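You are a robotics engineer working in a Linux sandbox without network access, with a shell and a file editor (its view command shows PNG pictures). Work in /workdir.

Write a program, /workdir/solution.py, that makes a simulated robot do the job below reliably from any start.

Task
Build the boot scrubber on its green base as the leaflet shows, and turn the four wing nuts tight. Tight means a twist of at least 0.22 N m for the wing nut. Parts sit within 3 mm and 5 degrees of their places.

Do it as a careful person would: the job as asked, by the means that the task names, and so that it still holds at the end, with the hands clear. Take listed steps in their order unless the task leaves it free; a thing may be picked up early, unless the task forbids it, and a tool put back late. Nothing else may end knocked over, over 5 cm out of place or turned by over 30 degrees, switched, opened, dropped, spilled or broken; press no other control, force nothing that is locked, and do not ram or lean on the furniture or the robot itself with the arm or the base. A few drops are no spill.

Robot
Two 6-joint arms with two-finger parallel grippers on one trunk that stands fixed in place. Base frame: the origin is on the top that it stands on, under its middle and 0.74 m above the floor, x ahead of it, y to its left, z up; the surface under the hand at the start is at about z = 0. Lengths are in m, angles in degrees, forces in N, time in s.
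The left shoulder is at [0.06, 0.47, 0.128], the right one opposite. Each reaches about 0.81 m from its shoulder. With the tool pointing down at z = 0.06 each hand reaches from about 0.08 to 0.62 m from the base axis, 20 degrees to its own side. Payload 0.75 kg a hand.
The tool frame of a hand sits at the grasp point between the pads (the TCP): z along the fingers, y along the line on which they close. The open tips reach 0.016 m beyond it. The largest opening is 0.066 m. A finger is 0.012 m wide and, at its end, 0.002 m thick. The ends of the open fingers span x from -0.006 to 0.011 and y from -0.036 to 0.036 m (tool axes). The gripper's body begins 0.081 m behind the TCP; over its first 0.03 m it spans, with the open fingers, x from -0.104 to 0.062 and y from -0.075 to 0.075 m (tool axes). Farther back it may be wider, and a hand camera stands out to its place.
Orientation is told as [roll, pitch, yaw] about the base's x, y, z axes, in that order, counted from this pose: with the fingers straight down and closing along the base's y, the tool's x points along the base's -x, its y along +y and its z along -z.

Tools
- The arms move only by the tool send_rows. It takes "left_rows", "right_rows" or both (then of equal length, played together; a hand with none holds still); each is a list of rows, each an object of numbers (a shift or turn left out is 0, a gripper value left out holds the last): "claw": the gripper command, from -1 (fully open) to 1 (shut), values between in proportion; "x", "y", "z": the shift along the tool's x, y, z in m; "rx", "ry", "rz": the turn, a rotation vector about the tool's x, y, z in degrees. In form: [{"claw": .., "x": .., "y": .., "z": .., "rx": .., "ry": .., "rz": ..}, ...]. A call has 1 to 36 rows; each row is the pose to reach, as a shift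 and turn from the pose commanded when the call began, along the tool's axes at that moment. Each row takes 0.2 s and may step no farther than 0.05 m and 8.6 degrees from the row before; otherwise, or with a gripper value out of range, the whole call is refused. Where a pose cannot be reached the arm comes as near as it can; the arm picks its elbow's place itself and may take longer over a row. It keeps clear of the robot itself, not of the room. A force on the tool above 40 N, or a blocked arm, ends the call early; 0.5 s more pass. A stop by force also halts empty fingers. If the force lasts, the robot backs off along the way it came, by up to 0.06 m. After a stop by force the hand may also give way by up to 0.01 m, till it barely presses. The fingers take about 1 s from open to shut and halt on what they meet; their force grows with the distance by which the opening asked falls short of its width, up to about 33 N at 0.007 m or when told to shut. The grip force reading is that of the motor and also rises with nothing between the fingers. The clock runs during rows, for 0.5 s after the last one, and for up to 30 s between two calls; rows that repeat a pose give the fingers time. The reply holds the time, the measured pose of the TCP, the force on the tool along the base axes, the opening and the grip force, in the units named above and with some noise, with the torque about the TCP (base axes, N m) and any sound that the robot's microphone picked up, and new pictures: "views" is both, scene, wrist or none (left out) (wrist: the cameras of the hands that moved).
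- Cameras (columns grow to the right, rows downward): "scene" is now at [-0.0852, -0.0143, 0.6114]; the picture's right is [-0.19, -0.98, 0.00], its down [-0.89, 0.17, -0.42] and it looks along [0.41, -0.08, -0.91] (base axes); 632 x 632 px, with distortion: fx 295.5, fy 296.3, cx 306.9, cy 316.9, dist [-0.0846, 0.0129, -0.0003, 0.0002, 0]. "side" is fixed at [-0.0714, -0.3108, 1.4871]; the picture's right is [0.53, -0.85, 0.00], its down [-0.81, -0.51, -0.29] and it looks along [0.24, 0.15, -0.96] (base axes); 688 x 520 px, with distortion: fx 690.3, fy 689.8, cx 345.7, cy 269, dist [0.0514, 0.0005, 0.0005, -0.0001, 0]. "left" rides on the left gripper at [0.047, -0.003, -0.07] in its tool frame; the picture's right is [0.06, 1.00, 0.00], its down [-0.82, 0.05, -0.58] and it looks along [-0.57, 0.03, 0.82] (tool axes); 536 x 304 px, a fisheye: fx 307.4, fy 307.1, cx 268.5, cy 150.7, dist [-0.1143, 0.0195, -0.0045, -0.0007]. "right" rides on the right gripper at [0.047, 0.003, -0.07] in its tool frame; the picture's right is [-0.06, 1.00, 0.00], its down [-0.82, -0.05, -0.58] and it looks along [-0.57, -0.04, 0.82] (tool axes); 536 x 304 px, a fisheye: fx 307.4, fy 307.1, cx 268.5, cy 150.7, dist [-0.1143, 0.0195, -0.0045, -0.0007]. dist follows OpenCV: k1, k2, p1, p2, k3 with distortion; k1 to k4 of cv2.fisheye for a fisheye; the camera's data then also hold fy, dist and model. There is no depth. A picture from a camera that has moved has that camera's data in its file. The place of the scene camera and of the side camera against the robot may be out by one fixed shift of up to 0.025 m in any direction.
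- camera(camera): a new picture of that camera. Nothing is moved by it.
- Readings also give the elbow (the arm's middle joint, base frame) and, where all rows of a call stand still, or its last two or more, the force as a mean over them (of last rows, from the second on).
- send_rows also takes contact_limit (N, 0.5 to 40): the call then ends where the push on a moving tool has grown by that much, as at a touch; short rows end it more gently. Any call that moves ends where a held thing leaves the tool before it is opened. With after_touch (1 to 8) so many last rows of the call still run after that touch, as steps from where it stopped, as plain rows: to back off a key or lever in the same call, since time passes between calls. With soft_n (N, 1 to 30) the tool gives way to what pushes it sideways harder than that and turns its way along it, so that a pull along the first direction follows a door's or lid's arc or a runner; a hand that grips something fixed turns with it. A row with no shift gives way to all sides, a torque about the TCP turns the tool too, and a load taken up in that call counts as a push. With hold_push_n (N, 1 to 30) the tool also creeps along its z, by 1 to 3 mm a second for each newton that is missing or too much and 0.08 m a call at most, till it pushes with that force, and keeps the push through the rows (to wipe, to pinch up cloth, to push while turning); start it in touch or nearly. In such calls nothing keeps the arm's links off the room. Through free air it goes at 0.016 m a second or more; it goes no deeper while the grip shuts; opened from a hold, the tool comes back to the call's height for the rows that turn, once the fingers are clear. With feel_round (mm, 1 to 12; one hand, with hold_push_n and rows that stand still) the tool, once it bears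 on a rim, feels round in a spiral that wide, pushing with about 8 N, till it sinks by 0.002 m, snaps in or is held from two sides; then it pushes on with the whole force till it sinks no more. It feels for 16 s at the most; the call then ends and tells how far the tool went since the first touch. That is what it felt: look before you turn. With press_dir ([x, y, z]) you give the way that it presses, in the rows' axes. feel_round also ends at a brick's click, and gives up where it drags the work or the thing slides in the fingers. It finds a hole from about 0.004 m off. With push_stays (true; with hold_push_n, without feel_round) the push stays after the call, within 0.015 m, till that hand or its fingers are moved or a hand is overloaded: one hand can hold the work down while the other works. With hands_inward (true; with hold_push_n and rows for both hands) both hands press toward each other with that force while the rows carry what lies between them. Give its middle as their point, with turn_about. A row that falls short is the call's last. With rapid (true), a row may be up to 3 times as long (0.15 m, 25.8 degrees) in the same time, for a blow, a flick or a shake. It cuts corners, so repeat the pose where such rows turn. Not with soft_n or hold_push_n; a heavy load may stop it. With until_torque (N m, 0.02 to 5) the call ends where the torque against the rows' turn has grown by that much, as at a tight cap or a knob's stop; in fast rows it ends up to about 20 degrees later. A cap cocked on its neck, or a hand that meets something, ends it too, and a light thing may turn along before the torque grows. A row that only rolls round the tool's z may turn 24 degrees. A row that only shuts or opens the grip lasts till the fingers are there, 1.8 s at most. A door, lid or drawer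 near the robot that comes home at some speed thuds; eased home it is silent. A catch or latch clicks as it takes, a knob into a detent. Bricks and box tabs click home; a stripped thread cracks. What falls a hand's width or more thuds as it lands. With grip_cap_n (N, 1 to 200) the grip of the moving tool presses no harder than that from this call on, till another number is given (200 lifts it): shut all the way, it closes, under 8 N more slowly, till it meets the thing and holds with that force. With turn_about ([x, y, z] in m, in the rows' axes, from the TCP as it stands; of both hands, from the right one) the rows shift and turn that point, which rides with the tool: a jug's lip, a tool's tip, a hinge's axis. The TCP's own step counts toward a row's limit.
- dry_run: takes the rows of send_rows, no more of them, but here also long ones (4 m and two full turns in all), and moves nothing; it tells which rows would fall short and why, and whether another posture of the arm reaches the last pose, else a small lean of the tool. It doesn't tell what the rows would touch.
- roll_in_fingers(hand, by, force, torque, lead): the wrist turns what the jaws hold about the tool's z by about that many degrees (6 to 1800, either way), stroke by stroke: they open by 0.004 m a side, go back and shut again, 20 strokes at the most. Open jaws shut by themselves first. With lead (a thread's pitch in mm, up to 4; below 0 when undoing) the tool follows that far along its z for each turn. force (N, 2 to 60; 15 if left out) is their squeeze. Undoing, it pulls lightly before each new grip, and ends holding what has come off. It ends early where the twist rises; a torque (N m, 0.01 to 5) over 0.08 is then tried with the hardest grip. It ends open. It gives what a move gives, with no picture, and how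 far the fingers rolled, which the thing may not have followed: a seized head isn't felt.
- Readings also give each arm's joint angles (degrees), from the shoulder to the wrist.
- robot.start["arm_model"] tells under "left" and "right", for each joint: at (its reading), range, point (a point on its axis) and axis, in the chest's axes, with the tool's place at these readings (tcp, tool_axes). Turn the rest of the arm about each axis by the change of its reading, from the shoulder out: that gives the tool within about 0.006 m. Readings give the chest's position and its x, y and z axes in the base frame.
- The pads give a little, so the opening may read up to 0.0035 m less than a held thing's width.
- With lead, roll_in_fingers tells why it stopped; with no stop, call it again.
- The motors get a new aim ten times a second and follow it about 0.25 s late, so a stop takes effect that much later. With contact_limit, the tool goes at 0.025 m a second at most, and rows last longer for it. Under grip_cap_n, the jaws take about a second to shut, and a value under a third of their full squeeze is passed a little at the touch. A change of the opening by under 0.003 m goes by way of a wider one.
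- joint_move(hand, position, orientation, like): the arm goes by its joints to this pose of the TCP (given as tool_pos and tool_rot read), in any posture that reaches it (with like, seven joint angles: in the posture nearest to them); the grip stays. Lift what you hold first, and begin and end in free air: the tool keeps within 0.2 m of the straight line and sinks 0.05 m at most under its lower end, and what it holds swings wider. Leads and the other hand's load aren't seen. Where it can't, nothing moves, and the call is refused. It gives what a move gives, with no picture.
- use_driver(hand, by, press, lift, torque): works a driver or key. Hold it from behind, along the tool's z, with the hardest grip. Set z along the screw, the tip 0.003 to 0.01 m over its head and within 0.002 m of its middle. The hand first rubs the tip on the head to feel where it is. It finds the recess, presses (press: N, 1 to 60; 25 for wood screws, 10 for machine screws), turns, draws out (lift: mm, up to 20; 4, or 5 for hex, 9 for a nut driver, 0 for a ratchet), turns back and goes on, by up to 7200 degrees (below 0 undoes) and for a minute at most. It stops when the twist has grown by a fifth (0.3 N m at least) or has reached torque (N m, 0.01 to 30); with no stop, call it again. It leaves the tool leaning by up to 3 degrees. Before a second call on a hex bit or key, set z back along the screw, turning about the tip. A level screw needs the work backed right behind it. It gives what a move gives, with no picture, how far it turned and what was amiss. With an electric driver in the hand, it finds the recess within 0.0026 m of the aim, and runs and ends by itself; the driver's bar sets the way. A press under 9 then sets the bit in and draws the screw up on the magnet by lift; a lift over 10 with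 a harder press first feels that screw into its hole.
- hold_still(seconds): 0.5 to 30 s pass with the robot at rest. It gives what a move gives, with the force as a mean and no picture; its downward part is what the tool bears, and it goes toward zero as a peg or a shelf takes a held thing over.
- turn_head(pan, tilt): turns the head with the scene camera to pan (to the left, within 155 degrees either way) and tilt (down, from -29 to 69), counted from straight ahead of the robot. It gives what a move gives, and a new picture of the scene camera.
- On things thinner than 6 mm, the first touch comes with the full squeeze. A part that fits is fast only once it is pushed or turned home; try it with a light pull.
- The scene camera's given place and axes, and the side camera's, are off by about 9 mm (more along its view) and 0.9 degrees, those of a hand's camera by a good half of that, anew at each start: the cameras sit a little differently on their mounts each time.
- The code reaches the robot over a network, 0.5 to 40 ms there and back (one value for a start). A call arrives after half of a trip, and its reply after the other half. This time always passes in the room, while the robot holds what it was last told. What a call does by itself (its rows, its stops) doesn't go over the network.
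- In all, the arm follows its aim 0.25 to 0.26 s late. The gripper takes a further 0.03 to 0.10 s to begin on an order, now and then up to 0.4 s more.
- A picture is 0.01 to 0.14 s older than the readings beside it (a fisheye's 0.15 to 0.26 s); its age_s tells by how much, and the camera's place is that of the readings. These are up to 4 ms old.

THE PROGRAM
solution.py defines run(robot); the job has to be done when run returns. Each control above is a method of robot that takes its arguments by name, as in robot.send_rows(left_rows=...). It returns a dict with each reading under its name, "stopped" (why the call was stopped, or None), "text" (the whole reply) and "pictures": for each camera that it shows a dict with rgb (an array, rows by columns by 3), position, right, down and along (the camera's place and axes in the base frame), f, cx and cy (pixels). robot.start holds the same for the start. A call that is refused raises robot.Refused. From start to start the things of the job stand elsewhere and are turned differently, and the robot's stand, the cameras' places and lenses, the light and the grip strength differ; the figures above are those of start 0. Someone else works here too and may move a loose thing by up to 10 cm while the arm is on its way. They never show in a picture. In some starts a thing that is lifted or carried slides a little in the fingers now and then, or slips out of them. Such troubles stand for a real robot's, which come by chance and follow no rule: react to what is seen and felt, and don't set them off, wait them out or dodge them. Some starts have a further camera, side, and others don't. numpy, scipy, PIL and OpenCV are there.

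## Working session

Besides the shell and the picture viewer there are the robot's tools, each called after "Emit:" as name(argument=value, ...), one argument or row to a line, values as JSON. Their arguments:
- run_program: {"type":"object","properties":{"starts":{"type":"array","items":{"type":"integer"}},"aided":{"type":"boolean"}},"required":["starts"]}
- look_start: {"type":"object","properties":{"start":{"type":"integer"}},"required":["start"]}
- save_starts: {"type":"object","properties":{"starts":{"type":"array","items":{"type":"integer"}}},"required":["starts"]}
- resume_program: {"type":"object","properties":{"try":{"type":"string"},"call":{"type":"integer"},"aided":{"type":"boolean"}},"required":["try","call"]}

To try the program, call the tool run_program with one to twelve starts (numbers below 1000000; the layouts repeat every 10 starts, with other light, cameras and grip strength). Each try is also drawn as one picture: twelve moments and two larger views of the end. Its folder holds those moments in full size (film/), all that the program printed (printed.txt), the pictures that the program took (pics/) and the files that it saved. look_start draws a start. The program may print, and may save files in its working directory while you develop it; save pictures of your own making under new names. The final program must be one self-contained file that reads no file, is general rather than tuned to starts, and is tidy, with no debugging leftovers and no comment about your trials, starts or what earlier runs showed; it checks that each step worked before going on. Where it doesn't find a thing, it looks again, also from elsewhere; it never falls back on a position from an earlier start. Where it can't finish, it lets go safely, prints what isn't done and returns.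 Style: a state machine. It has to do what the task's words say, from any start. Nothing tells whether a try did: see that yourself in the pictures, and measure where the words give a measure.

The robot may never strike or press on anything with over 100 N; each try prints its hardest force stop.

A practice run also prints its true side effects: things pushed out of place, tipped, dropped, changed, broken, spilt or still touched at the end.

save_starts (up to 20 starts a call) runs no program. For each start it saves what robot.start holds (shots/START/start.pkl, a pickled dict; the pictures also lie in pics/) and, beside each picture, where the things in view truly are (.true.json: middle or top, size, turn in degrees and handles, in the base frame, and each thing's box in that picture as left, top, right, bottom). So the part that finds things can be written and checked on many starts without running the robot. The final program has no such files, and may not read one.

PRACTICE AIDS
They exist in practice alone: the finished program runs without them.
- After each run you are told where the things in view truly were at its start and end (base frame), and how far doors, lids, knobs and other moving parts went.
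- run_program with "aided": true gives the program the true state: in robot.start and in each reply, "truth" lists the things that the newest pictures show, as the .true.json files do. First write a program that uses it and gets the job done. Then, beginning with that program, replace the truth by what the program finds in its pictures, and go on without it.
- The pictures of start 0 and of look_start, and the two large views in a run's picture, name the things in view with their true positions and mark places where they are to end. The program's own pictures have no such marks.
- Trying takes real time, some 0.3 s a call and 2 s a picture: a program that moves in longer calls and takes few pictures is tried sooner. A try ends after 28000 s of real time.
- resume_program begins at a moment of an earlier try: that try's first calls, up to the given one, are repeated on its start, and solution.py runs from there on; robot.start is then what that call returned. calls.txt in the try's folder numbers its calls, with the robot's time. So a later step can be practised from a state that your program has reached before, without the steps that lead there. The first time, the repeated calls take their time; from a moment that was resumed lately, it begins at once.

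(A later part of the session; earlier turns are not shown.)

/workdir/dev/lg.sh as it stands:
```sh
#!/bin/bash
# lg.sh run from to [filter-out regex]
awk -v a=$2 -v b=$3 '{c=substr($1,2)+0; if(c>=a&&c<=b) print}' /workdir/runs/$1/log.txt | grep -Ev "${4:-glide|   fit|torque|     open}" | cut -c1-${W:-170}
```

View /workdir/v/a.jpg

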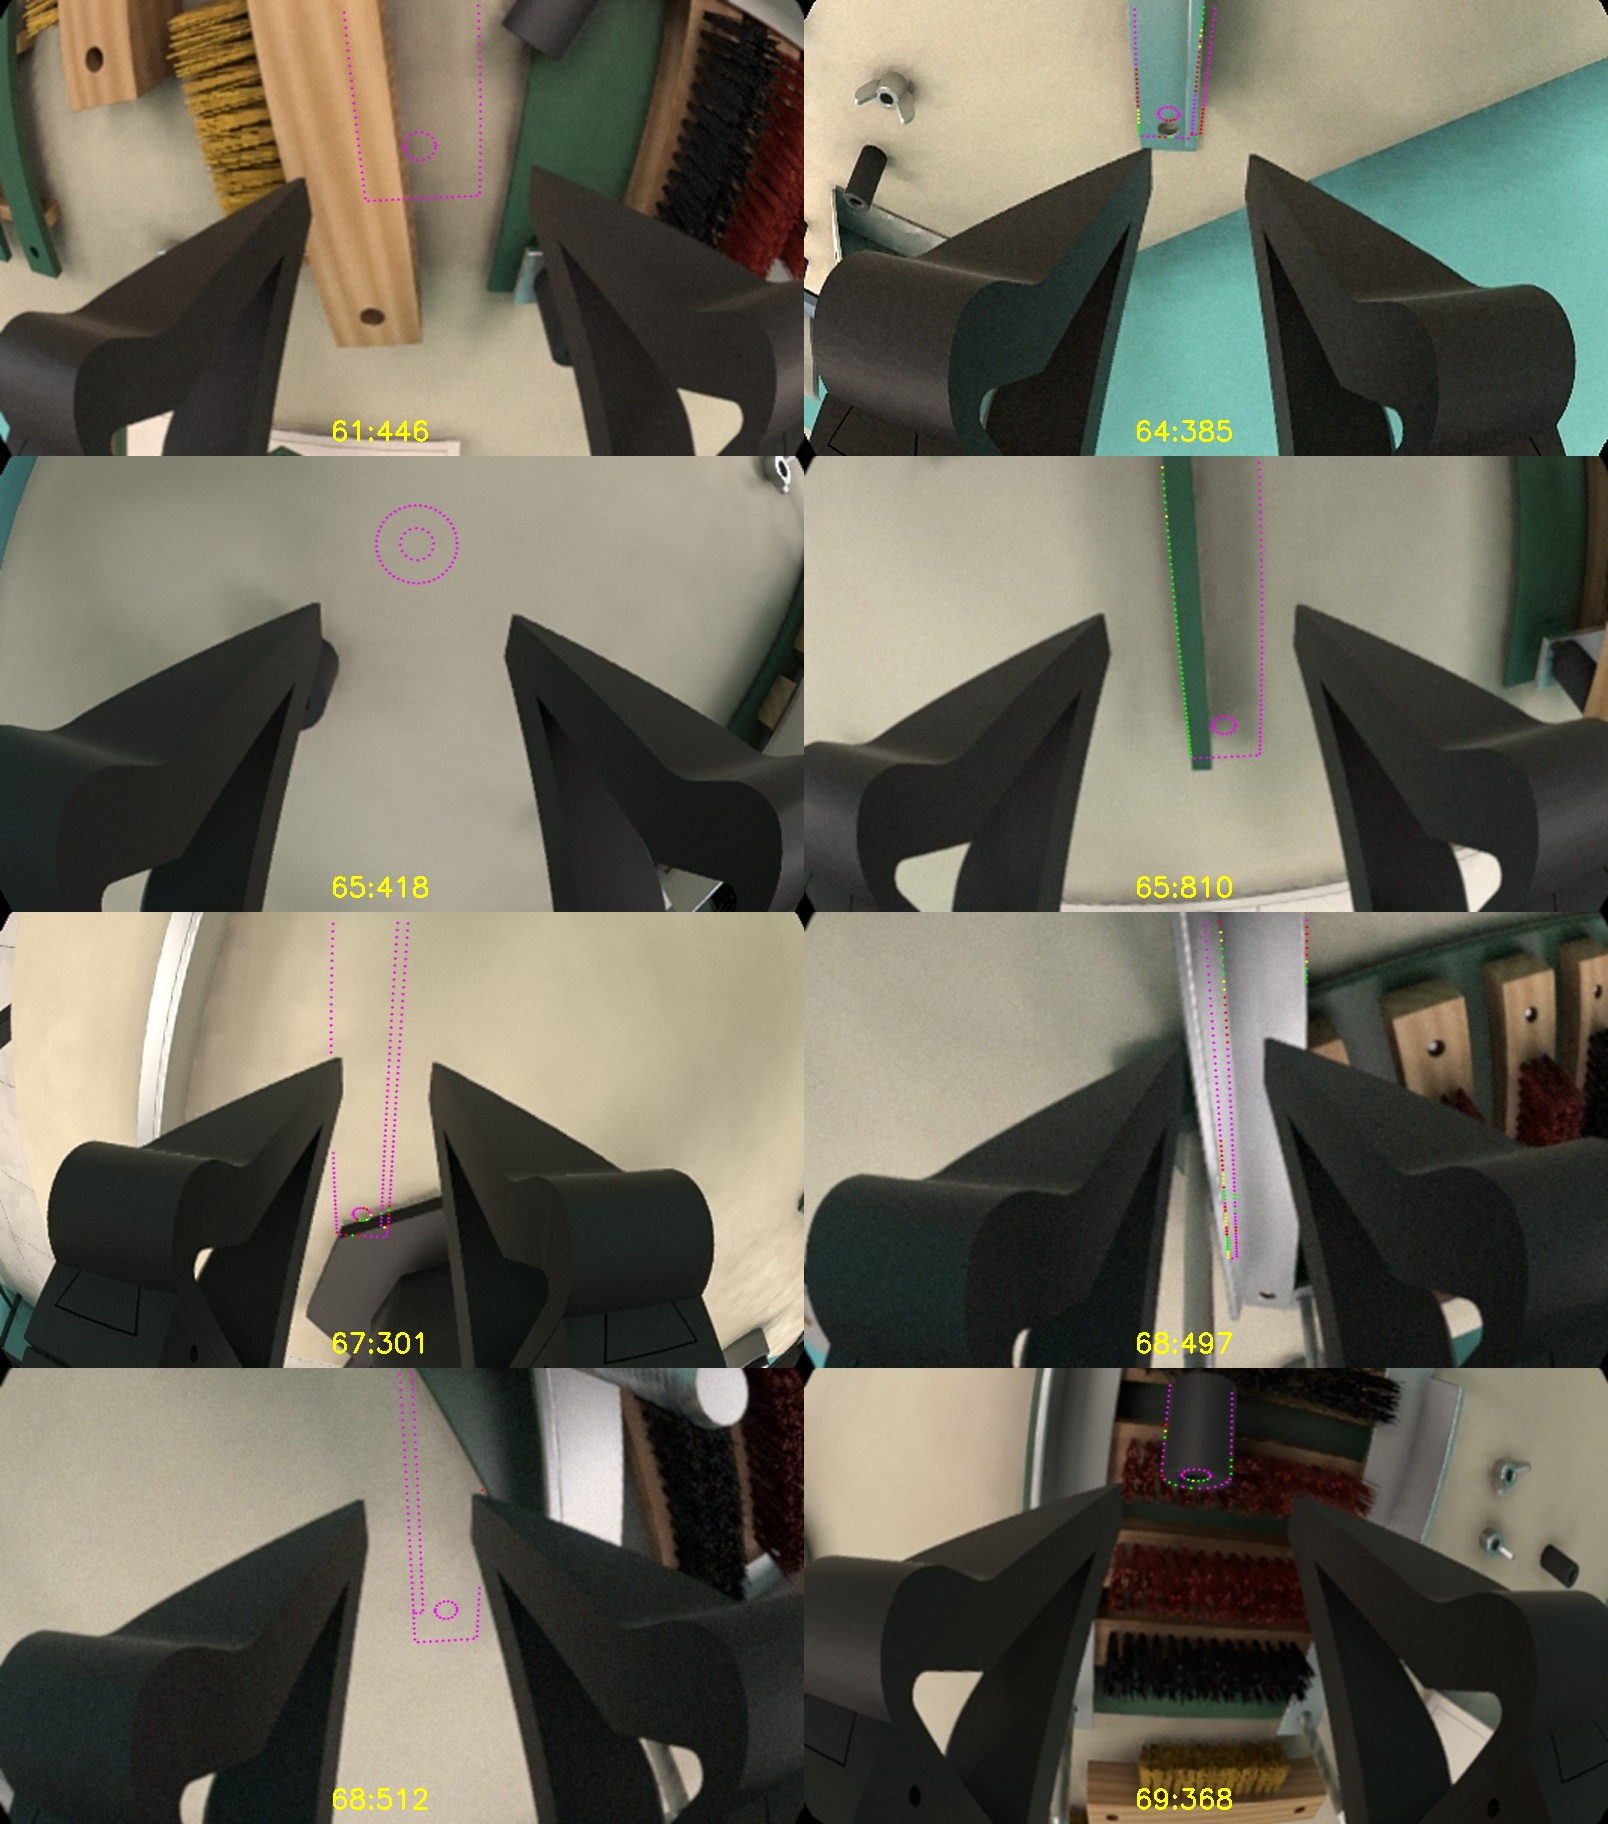

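```bash
cd /workdir; for a in "60 108 118" "66 292 300" "68 141 150"; do set -- $a; W=150 dev/lg.sh 024_start$1 $2 $3 "torque|   open|go_and_see|try_posture|stock|   fit|agree" | tail -10; echo; done;  W=150 dev/lg.sh 024_start69 1040 1164 "torque|   open|go_and_see|try_posture|stock|   fit|agree|glide" | tail -48
```

```text
[111 267 c20] == grasp right black sole brush seat None tilt 26 at [324. -79.  24.] 15 to [ 140. -100.]
[114 282 c20]   still_there True
[115 283 c20]      glide r z 74.1 err [ 0.7  1.2  2.3  0.2 -0.3  0.1] F [3.5, 6.4, -0.3] o 30.0 
[116 285 c20]      glide r z 74.1 err [-0.5  0.5 -0.6  0.3 -0.1  0.1] F [1.2, 3.2, 1.0] o 30.0 
[117 288 c20]      glide r z 42.7 err [ 5.2  1.   8.9  1.1 -0.7 -0.1] F [6.0, 4.6, 4.8] o 29.8 
[118 290 c20]      glide r z 38.3 err [ 6.7  1.9 12.9  1.6 -0.8 -0.6] F [4.9, 1.9, 18.0] o 29.4 
[118 290 c20] SETBACK grasp Setback('the fingers did not get down') 
[118 290 c20] == recover

[293 625 c30]   still_there True
[294 626 c30]      glide r z 72.2 err [-0.1  1.7  2.5  0.4 -0.1  0.3] F [-2.3, -3.6, 0.3] o 37.8 
[295 628 c30]      glide r z 72.2 err [-0.1 -0.6 -2.7 -0.3 -0.  -0.2] F [2.3, 1.3, 1.4] o 37.8 
[296 631 c30]      glide r z 37.5 err [-0.1  0.   1.   0.1  0.2 -0. ] F [0.8, -0.2, 1.2] o 37.8 
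[297 632 c30]      glide r z 32.6 err [ 0.7 -1.2  0.1 -0.1 -0.2 -0.1] F [1.4, 0.9, 0.4] o 37.8 
[298 634 c30]      glide r z 32.6 err [ 0.7 -0.5 -1.5 -0.2 -0.1 -0.2] F [-3.0, -2.9, 0.3] o 37.8 
[299 635 c30]      glide r z 32.6 err [ 0.4 -0.3  2.   0.1 -0.1 -0.1] F [7.1, 8.2, -0.7] o 37.8 
[300 637 c30]      glide r z 32.6 err [-1.1 -1.6 -4.6 -0.5  0.4 -0.1] F [-5.8, -5.9, 0.3] o 37.8 
[300 637 c30] SETBACK grasp Setback('the fingers did not get down') 
[300 637 c30] == recover

[144 350 c24]   still_there True
[145 352 c24]      glide r z 70.7 err [ 1.2  0.   0.4  0.2  0.  -0.1] F [2.3, 6.1, 0.2] o 42.0 
[146 355 c24]      glide r z 38.7 err [ 0.5  0.8  0.3 -0.1  0.1  0.3] F [3.2, 7.9, -0.3] o 42.0 
[147 356 c24]      glide r z 34.2 err [ 0.4  3.3  4.2  0.8 -0.5 -0.2] F [4.2, 12.6, 1.2] o 42.0 
[148 358 c24]      glide r z 34.2 err [-1.4  3.   0.1  0.6 -0.1 -0. ] F [1.8, 9.4, 4.0] o 42.0 
[149 360 c24]      glide r z 34.2 err [-1.7  3.  -0.3  0.6 -0.1  0.1] F [3.8, 14.2, 7.3] o 42.0 
[150 361 c24]      glide r z 34.2 err [-1.5  2.9 -0.3  0.5 -0.2  0.2] F [2.1, 13.4, 2.4] o 42.0 
[150 361 c24] SETBACK grasp Setback('the fingers did not get down') 
[150 361 c24] == recover

[1047 2364 c100] == align
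[1049 2364 c101]   held 0.65 True from target [ 1.7  1.4 31.7  3.7 -0.2  0. ] in hand [-1.1 -0.2 -0.3 -0.1  4.3 -1.2]
[1053 2368 c102]   held 0.61 True from target [ 1.3 -0.1 22.2  0.2 -0.5 -0. ] in hand [-1.  -0.2 -0.4  0.1  4.6  0.3]
[1053 2368 c102] == insert
[1061 2378 c102]   held 0.63 True from target [ 0.7 -1.5  9.6 -0.5 -0.3 -0. ] in hand [-1.1 -0.2 -0.3 -0.   4.6  0.5]
[1061 2378 c102]   on_pegs False
[1062 2386 c102]   FEEL (np.float64(0.006999423475489879), 0.003)
[1065 2387 c102]   held 0.62 True from target [-0.3  0.7  6.9  0.3  0.4  0. ] in hand [-0.6 -0.2 -0.5  0.   4.9 -2.5]
[1065 2387 c102]   on_pegs True
[1065 2387 c102] == start_nut
[1072 2415 c102] == align
[1074 2415 c103]   held 0.68 True from target [ 1.1 -1.  25.6  0.3  0.1  0. ] in hand [-0.6 -0.1 -0.6 -0.1  5.5 -3.9]
[1078 2418 c104]   held 0.63 True from target [ 0.5  0.8 20.9  0.4 -0.   0. ] in hand [-0.6 -0.1 -0.6 -0.1  5.8 -4. ]
[1078 2418 c104] == insert
[1083 2424 c104]   held 0.68 True from target [-0.3  0.6  7.2 -0.7 -0.1  0. ] in hand [-0.6 -0.1 -0.6 -0.   5.1 -4. ]
[1083 2424 c104]   on_pegs True
[1083 2424 c104] == start_nut
[1090 2451 c104] == align
[1092 2451 c105]   held 0.66 True from target [ 1.6 -0.6 25.7  0.6 -0.1 -0. ] in hand [-0.7 -0.1 -0.5 -0.1  5.9 -4. ]
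[1096 2454 c105]   held 0.61 True from target [ 0.9  0.4 22.3 -0.1 -0.1  0. ] in hand [-0.6 -0.1 -0.6 -0.1  5.8 -4. ]
[1096 2454 c105] == insert
[1101 2461 c106]   held 0.69 True from target [ 0.4  0.1  8.8 -0.7 -0.1 -0. ] in hand [-0.7 -0.1 -0.4 -0.   5.1 -3.9]
[1101 2461 c106]   on_pegs True
[1101 2461 c106] == start_nut
[1108 2488 c106] == align
[1110 2488 c106]   held 0.60 True from target [ 0.7 -0.1 25.4  0.6 -0.2 -0. ] in hand [-0.7 -0.2 -0.4  0.1  5.7 -3.1]
[1114 2491 c107]   held 0.65 True from target [ 0.3  0.5 23.5  0.2  0.   0. ] in hand [-0.6 -0.1 -0.6 -0.   5.8 -3.4]
[1114 2491 c107] == insert
[1121 2500 c107]   held 0.66 True from target [ 0.8  0.4  8.8 -0.1 -0.   0. ] in hand [-0.6 -0.1 -0.6 -0.   5.6 -3.7]
[1121 2500 c107]   on_pegs True
[1121 2500 c107] == start_nut
[1128 2528 c107] == align
[1130 2528 c108]   held 0.59 True from target [ 0.7  0.8 24.7  0.6 -0.1  0. ] in hand [-0.6 -0.1 -0.6 -0.1  6.  -4.4]
[1134 2531 c109]   held 0.65 True from target [-0.1  0.6 21.2  0.2  0.1 -0. ] in hand [-0.6 -0.1 -0.6  0.   6.1 -4.1]
[1134 2531 c109] == insert
[1139 2537 c109]   held 0.69 True from target [ 0.5  0.5  8.5 -0.7 -0.1 -0. ] in hand [-0.6 -0.1 -0.5 -0.   5.4 -3.9]
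[1139 2537 c109]   on_pegs True
[1139 2537 c109] == start_nut
[1146 2565 c109] == align
[1148 2565 c110]   held 0.61 True from target [ 0.8 -0.4 25.3  0.2 -0.1  0. ] in hand [-0.6 -0.2 -0.6 -0.   5.8 -4.3]
[1152 2568 c111]   held 0.57 True from target [ 0.4  0.4 21.9 -0.1 -0.2 -0. ] in hand [-0.6 -0.2 -0.6  0.1  5.9 -4. ]
[1152 2568 c111] == insert
[1157 2575 c111]   held 0.62 True from target [ 0.2  0.6  7.9 -0.5  0.1  0. ] in hand [-0.5 -0.1 -0.7 -0.1  5.3 -4.7]
[1157 2575 c111]   on_pegs True
[1157 2575 c111] == start_nut
[1164 2602 c111] == align
[1164 2602 c111] SETBACK align Setback('the wing nut does not go on') 
[1164 2602 c111] == recover
```

```bash
cd /workdir; ls; wc -l src/*.py; cat src/j_cell.py
```

```text
dev
pics
runs
shots
solution.py
src
src_020
src_022
src_024
start0
v
    84 src/a_head.py
    51 src/b_kinematics.py
   121 src/c_solids.py
   275 src/d_vision.py
    64 src/e_parts.py
   204 src/f_search.py
   195 src/g_arm.py
   133 src/h_kinds.py
   212 src/i_bench.py
   347 src/j_cell.py
   167 src/k_plan.py
   596 src/m_job.py
  2449 total
# ---------------------------------------------------------------- both arms and the head at the bench

SURVEY_PANS, SURVEY_TILT = (38, 0, -38), 55
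SLIP = 10 * DEG
PATCHES = np.array(list(itertools.product((0.16, 0.36, 0.56), np.arange(-0.6, 0.61, 0.2), [0.0])))
REGION = [lathe(0, 0, [(115, 0), (115, 20)], WOOD, 8)]


def pointing(position, heading, tilt=0.0):
    """A tool pose whose camera looks toward the heading, with the fingers leaning that way by the tilt."""
    return pose(position, turn(Z * heading) @ turn(-Y * tilt) @ DOWN)


def backed_off(tool, distance=0.055):
    return tool @ pose(-Z * distance)


def rocked(tool, angle):
    """The pose turned about the line between the fingertips, as a held part may turn."""
    return tool @ pose(PAD, turn(Y * angle)) @ pose(-PAD)


def whitener(covariance, shift, tilt):
    """Weights for a measured pose, with the least doubt that its covariance does not show."""
    return np.linalg.inv(np.linalg.cholesky(covariance + np.diag(np.repeat([shift, tilt], 3) ** 2)))


class Cell:
    def __init__(self, robot):
        self.robot, self.bench = robot, Bench()
        self.arms = [Arm(robot, side) for side in SHOULDERS]
        self.held, self.patches = {}, []

    def other(self, arm):
        return self.arms[arm is self.arms[0]]

    def moving_bodies(self, arm, joints, opening=None):
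        bodies = arm.bodies(joints, opening)[3:]
        if arm in self.held:
            part, in_hand = self.held[arm]
            tool = tool_pose(arm.side, joints)
            bodies += [Body(part.solids, rocked(tool, slip) @ in_hand) for slip in (-SLIP, SLIP)]
        return bodies

    def obstacles(self, arm, without=None):
        """What the arm has to keep clear of. The table lies no higher than the part that is to be taken."""
        level = 0 if without is None else min(without.corners()[:, 2].min(), 0)
        without = self.held[arm][0] if arm in self.held else without
        return self.bench.bodies(without) + ROOM + [Body(TABLE_TOP, pose(Z * level))] + arm.bodies()[:1]

    def lift_off(self, arm):
        """Lifts the held part off the table, and away from an arm's foot if it lies close to one."""
        part, in_hand = self.held[arm]
        lifted = raised(backed_off(arm.tool, 0.05), 0.015)
        away = np.concatenate([part.corners() - shoulder for shoulder in SHOULDERS.values()]) * (1, 1, 0)
        away = away[norm(away).argmin()]
        slanting = pose(unit(away) * 0.035) @ lifted
        if norm(away) < 0.135 and arm.reaches(slanting):
            crowd = Crowd(self.bench.bodies(part))
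            if all(crowd.clearance([Body(part.solids, tool @ in_hand), *finger_bodies(tool, arm.opening)]) > 2 * MM
                   for tool in between(arm.tool, slanting, (0.2, 0.4, 0.6, 0.8))):
                lifted = slanting
        return arm.glide(lifted, 0.06)

    def route(self, arm, goal, opening=None):
        """Waypoints to the goal's joints that keep clear of everything, or None."""
        fixed, other = Crowd(self.obstacles(arm)), Crowd(self.other(arm).bodies())

        def room(joints):
            bodies = self.moving_bodies(arm, joints, opening)
            return min(fixed.clearance(bodies, 0.012), other.clearance(bodies, 0.03) - 0.018)

        def clear(start, end):
            fractions = np.linspace(0, 1, int(abs(end - start)[:3].max() / (3 * DEG)
                                              + abs(end - start)[3:].max() / (20 * DEG)) + 3)[1:-1]
            return all(room(start + (end - start) * fraction) >= least for fraction in fractions)

        def lifted(joints, height, reach):
            tool = tool_pose(arm.side, joints)
            outward = (tool[:3, 3] - SHOULDERS[arm.side]) * (1, 1, 0)
            spot = SHOULDERS[arm.side] * (1, 1, 0) + unit(outward) * min(norm(outward), reach)
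            joints = joints_for(arm.side, pose(spot + Z * max(height, tool[2, 3]), tool[:3, :3]))
            return np.clip(joints - arm.offsets, LOWEST, HIGHEST) + arm.offsets

        least = min(0.011, room(arm.joints) - MM, max(room(goal) - MM, 2 * MM))
        detours = [[]] + [[lifted(end, height, reach) for end in (arm.joints, goal)]
                          for height, reach in ((0.22, 0.5), (0.27, 0.4), (0.27, 0.28))]
        for detour in detours:
            points = [arm.joints, *detour, goal]
            if not np.isnan(points).any() and room(goal) >= least and all(map(clear, points, points[1:])):
                return points[1:]
        return None

    def travel(self, arm, tool, opening=None):
        goal = joints_for(arm.side, tool)
        if not arm.reaches(tool, 0):
            raise Setback("a pose is out of reach")
        route = self.route(arm, goal, opening)
        if route is None and not self.is_parked(self.other(arm)):
            self.park(self.other(arm))
            route = self.route(arm, goal, opening)
        if route is None:
            raise Setback("no clear way for the %s arm" % arm.side)
        if arm.swing(route, opening=opening):
            raise Setback("the %s arm was stopped on its way" % arm.side)

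    def rest_pose(self, arm, variant=0):
        outward = np.sign(SHOULDERS[arm.side][1])
        heading, reach = ((95, 0.25), (15, 0.22))[variant]
        spot = SHOULDERS[arm.side] * (1, 1, 0) + turn(Z * outward * heading * DEG) @ X * reach
        return pointing(spot + Z * (0.2, 0.27)[variant], outward * heading * DEG)

    def is_parked(self, arm, variant=0):
        return norm(arm.tool[:3, 3] - self.rest_pose(arm, variant)[:3, 3]) < 0.04

    def park(self, arm, variant=0):
        if not self.is_parked(arm, variant):
            route = self.route(arm, joints_for(arm.side, self.rest_pose(arm, variant)))
            if route is None or arm.swing(route):
                raise Setback("the %s arm cannot get out of the way" % arm.side)

    def head_view(self, pan, tilt=SURVEY_TILT):
        view = View(self.robot.turn_head(pan=pan, tilt=tilt)["pictures"]["scene"])
        view.screens = [body for arm in self.arms for body in arm.bodies()]
        return view

    def lose(self, arm):
        """Notes that the held part is left where it is: it may have fallen there, and lie in any way."""
        part, in_hand = self.held.pop(arm)
        part.frame, part.astray, arm.load = flattened(arm.tool @ in_hand), True, 0.0
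        self.bench.upset.add(part.kind)

    def withdraw(self, arm):
        """Loosens the fingers unless they carry a part, and raises the hand out of whatever it is near."""
        if arm in self.held and (arm.opening < EMPTY or not arm.shut):
            self.lose(arm)
        if arm not in self.held and arm.opening < WIDE_OPEN - 0.012:
            arm.set_opening(arm.opening + 0.008)
        for _ in range(9):
            if Crowd(self.obstacles(arm)).clearance(self.moving_bodies(arm, arm.joints)) > 0.015:
                break
            ways = (raised(arm.tool, 0.02), backed_off(arm.tool, 0.02), arm.leaned(raised(arm.tool, 0.02)))
            way = next(filter(arm.reaches, ways), None)
            if way is None:
                break
            before = arm.tool
            arm.glide(way, 0.03, free=False, contact_limit=22)
            if arm in self.held and norm(gap(arm.tool, before)[:3]) < 0.01:
                self.lose(arm)
                arm.set_opening(arm.opening + 0.008)

    def survey(self, variant=0):
        """Looks over the whole table with the head."""
        for arm in self.arms:
            self.park(arm, variant)
        views = [self.head_view(pan) for pan in SURVEY_PANS]
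        if share(np.concatenate([self.bench.place_head(view) for view in views])) < 0.35:
            self.follow_base()
            for view in views:
                self.bench.place_head(view)
        if not self.bench.leaflet:
            self.bench.find_leaflet(views)
        self.bench.take_stock(views)

    def arms_near(self, point):
        return sorted(self.arms, key=lambda arm: norm(SHOULDERS[arm.side] - point))

    def follow_base(self):
        """Finds the base anew with a hand's camera; if it has been moved far, first roughly with the head."""
        bench, tried = self.bench, []
        for rank in (0, 1, 0):
            arm = self.arms_near(bench.base.frame[:3, 3])[rank]
            self.park(self.other(arm))
            if self.go_and_see(arm, bench.base, bench.bodies(), (0.3, 0.36, 0.42, 0.48), (48, 62, 76), tried=tried):
                if bench.track_base(arm.look(), 0.024, 2 * MM, 0.6):
                    return
                tried.append(arm.tool)
            for arm in self.arms:
                self.park(arm)
            view = self.head_view(0)
            view.frame = bench.head_frame(view)
            bench.track_base(view, 0.11, 4 * MM, 0.45)
        raise Setback("the base is lost")

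    def views_around(self, spot):
        """Up to four pictures of a place, from different sides."""
        region, views, tried = Body(REGION, pose(spot * (1, 1, 0))), [], []
        for arm in np.repeat(self.arms_near(spot), 2):
            self.park(self.other(arm))
            if self.go_and_see(arm, region, [region], (0.3, 0.36, 0.44), (48, 62, 76), tried=tried, apart=0.6):
                views.append(arm.look())
                views[-1].screens += self.other(arm).bodies() + arm.bodies()[:1]
                tried.append(arm.tool)
        return views

    def comb_table(self, kinds):
        """Goes on looking over the table, patch by patch, with the hands' cameras till a part of the kinds shows."""
        self.patches = self.patches or sorted(PATCHES, key=lambda patch: -norm(patch - self.bench.base.frame[:3, 3]))
        while self.patches and not any(map(self.bench.loose, kinds)):
            patch = self.patches.pop()
            arm = self.arms_near(patch)[0]
            crowd = Crowd(self.obstacles(arm))
            tools = [tool for tool in self.viewpoints(arm, patch, (0.3, 0.36), (75, 60, 45), range(-90, 91, 30), 25 * DEG)
                     if crowd.clearance(self.moving_bodies(arm, joints_for(arm.side, tool), WIDE_OPEN), 0.04) >= 0.04]
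            if tools:
                try:
                    self.travel(arm, tools[len(tools) // 6], WIDE_OPEN)
                except Setback:
                    continue
                view = arm.look()
                view.screens += self.other(arm).bodies() + arm.bodies()[:1]
                self.bench.take_stock([view], whole_table=False)

    def viewpoints(self, arm, target, distances, elevations, headings, sight=27 * DEG):
        """Reachable tool poses whose camera sees the target; headings count from the arm's own."""
        outward = target - SHOULDERS[arm.side]
        for distance, elevation, heading in itertools.product(distances, elevations, headings):
            tool = pointing((0, 0, 0), np.arctan2(outward[1], outward[0]) + heading * DEG,
                            (90 - elevation) * DEG - sight)
            tool[:3, 3] = target - carry(tool, arm.mount[:3, 3] + distance * (turn(-Y * sight) @ Z))
            if arm.reaches(tool, 7 * DEG):
                yield tool

    def go_and_see(self, arm, body, scene, distances, elevations, keep_off=(), then=None, also=np.zeros((0, 3)),
                   tried=(), apart=0.35):
        """Takes the hand's camera to where it sees as much of the body's outline as it can."""
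        corners = np.r_[body.corners(), also]
        target = (corners.min(0) + corners.max(0)) / 2
        tools = [tool for sight in (18, 31)
                 for tool in self.viewpoints(arm, target, distances, elevations, range(-120, 121, 24), sight * DEG)]
        promises = []
        for tool in tools + [arm.tool]:
            view = arm.imagine(tool)
            pixels = view.project(corners)
            fresh = all(norm(unit(view.eye - target) - unit(carry(old, arm.mount[:3, 3]) - target)) > apart
                        for old in tried)
            if fresh and view.shows(pixels, 14).all():
                delay = arm.effort(tool) + (0 if then is None else arm.effort(tool, joints_for(arm.side, then)))
                promises.append((np.sqrt(norm(np.ptp(pixels, axis=0))) * np.exp(-delay / 30), tool))
        fixed, moving = Crowd(self.obstacles(arm)), Crowd(keep_off)
        merits = []
        for promise, tool in sorted(promises, key=lambda pair: -pair[0]):
            bodies = self.moving_bodies(arm, joints_for(arm.side, tool), WIDE_OPEN)
            if min(moving.clearance(bodies, 0.035) - 0.015, fixed.clearance(bodies, 0.02)) > 0.019:
                edges = Edges(arm.imagine(tool), body, scene, 8)
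                merits.append((promise * (edges.weight.sum() / edges.whole) ** 2, tool))
                if len(merits) >= 16:
                    break
        for _, tool in sorted(merits, key=lambda pair: -pair[0])[:3]:
            if arm.effort(tool) < 0.01 and arm.opening > WIDE_OPEN - 3 * MM:
                return True
            route = self.route(arm, joints_for(arm.side, tool), WIDE_OPEN)
            if route is not None:
                return not arm.swing(route, opening=WIDE_OPEN)
        return False

    def sight_fingers(self, arm):
        """Finds where the hand's camera sits by looking at its own fingertips. True if they were seen."""
        sightings = []
        for opening in (0.008, 0.036, WIDE_OPEN):
            arm.send([arm.aim] * 3, opening)
            view = arm.look()
            view.frame, view.screens = arm.given_mount, []
            tips = finger_bodies(pose(), arm.opening, FINGER_TIPS)
            sightings += [(view, tip, tips) for tip in tips]
        nudge = best_nudge(sightings, view.frame, (0.012, 0.012, 0.018, 0, 0, 0), (0.7 * MM, 0.7 * MM, 2 * MM, 1, 1, 1))
        belief = Belief([view for view, _, _ in sightings[::2]], np.array([4, 4, 8]) * MM, 0.45 * DEG)
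        belief.apply(gap(inverse(nudge @ view.frame) @ view.frame, pose()))
        if share(fit(sightings, [belief], (7, 5, 4, 3, 2, 2))) < 0.35:
            return False
        arm.mount = view.frame
        arm.finger_sighting = view.frame, whitener(belief.covariance, 0.15 * MM, 0.05 * DEG)
        return True

    def sight_base(self, arm):
        """Measures the hand's camera against the base, for the adjustment. True if the fit is beyond doubt."""
        base, view = self.bench.base, arm.look()
        starts = [view.frame]
        yaws = yaw_of(base.frame) + np.arange(-16, 17, 1) * DEG
        score, frame = Ground([view], base.frame[:3, 3], 0.35).best(BASE_PATTERN, FEET, yaws=yaws)
        if score > 0.3:
            starts.insert(len(arm.base_sightings) >= 2, base.frame @ inverse(frame) @ view.frame)
        steps = [np.zeros(6), *np.r_[np.eye(6), -np.eye(6)] * np.repeat([0.02, 4 * DEG], 3)]
        best = (0.0, None)
        for step, start in itertools.product(steps, starts):
            view.frame = nudged(base.frame, step) @ inverse(base.frame) @ start
            view.screens = finger_bodies(view.frame @ inverse(arm.mount), arm.opening)
            belief = Belief([view] + view.screens, 0.03, 5 * DEG)
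            support = share(fit([(view, base, self.bench.bodies())], [belief], (14, 10, 6, 4, 3, 2)))
            if support > best[0]:
                weights = whitener(belief.covariance, 0.3 * MM, 0.05 * DEG)
                best = support, (arm.reading, inverse(base.frame) @ view.frame, weights)
            if support > 0.8:
                break
        if best[0] > 0.7:
            arm.base_sightings.append(best[1])
        return best[0] > 0.7

    def adjust(self):
        """Finds the joints' offsets, the cameras' mounts and the base's place that suit all sightings."""
        base = self.bench.base
        guess = np.r_[base.frame[:2, 3], FEET, yaw_of(base.frame)]

        def misfit(values):
            terms = [(values[:4] - guess) / (0.03, 0.03, 0.7 * MM, 3 * DEG)]
            for arm, (offsets, shift) in zip(self.arms, values[4:].reshape(2, 2, 6)):
                mount, weights = arm.finger_sighting
                terms += [offsets / (np.repeat([1.5, 4.5], 3) * DEG), weights @ shift]
                for reading, seen, weights in arm.base_sightings:
                    camera = tool_pose(arm.side, reading + offsets) @ mount @ nudged(pose(), shift)
                    terms.append(weights @ gap(inverse(flat_pose(*values[:4]) @ seen) @ camera, pose()))
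            return np.concatenate(terms)

        start = np.r_[guess, np.concatenate([np.r_[arm.calibration, np.zeros(6)] for arm in self.arms])]
        best = least_squares(misfit, start, x_scale=MM, max_nfev=6)
        best = least_squares(misfit, best.x, x_scale=MM, max_nfev=6, loss="soft_l1", f_scale=2)
        moved = flat_pose(*best.x[:4]) @ inverse(base.frame)
        for body in self.bench.bodies():
            body.frame = moved @ body.frame
        for arm, (offsets, shift) in zip(self.arms, best.x[4:].reshape(2, 2, 6)):
            arm.calibration, arm.mount = offsets, arm.finger_sighting[0] @ nudged(pose(), shift)
        return np.sqrt(np.mean(best.fun ** 2))

    def calibrate(self, arm, wanted=5):
        """Looks at the base from postures that differ as much as they can."""
        target, arm.base_sightings = self.bench.base.frame[:3, 3] + Z * 0.04, []
        crowd = Crowd(self.obstacles(arm))
        tools = [tool for tool in self.viewpoints(arm, target, (0.29, 0.35), (48, 62, 76), range(-120, 121, 20))
                 if crowd.clearance(self.moving_bodies(arm, joints_for(arm.side, tool)), 0.05) >= 0.05]
        postures = np.array([joints_for(arm.side, tool) for tool in tools]) * (2, 2, 2, 1, 1, 0.6)
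        novelty = -norm(postures - postures.mean(0))
        for attempt in range(min(len(tools), 2 * wanted)):
            choice = novelty.argmax()
            distance = norm(postures - postures[choice])
            novelty = np.minimum(novelty, distance) if attempt else distance
            try:
                self.travel(arm, tools[choice])
            except Setback:
                continue
            if self.sight_base(arm):
                self.adjust()
            if len(arm.base_sightings) >= wanted:
                break
        self.park(arm)
        return len(arm.base_sightings) >= 3
```

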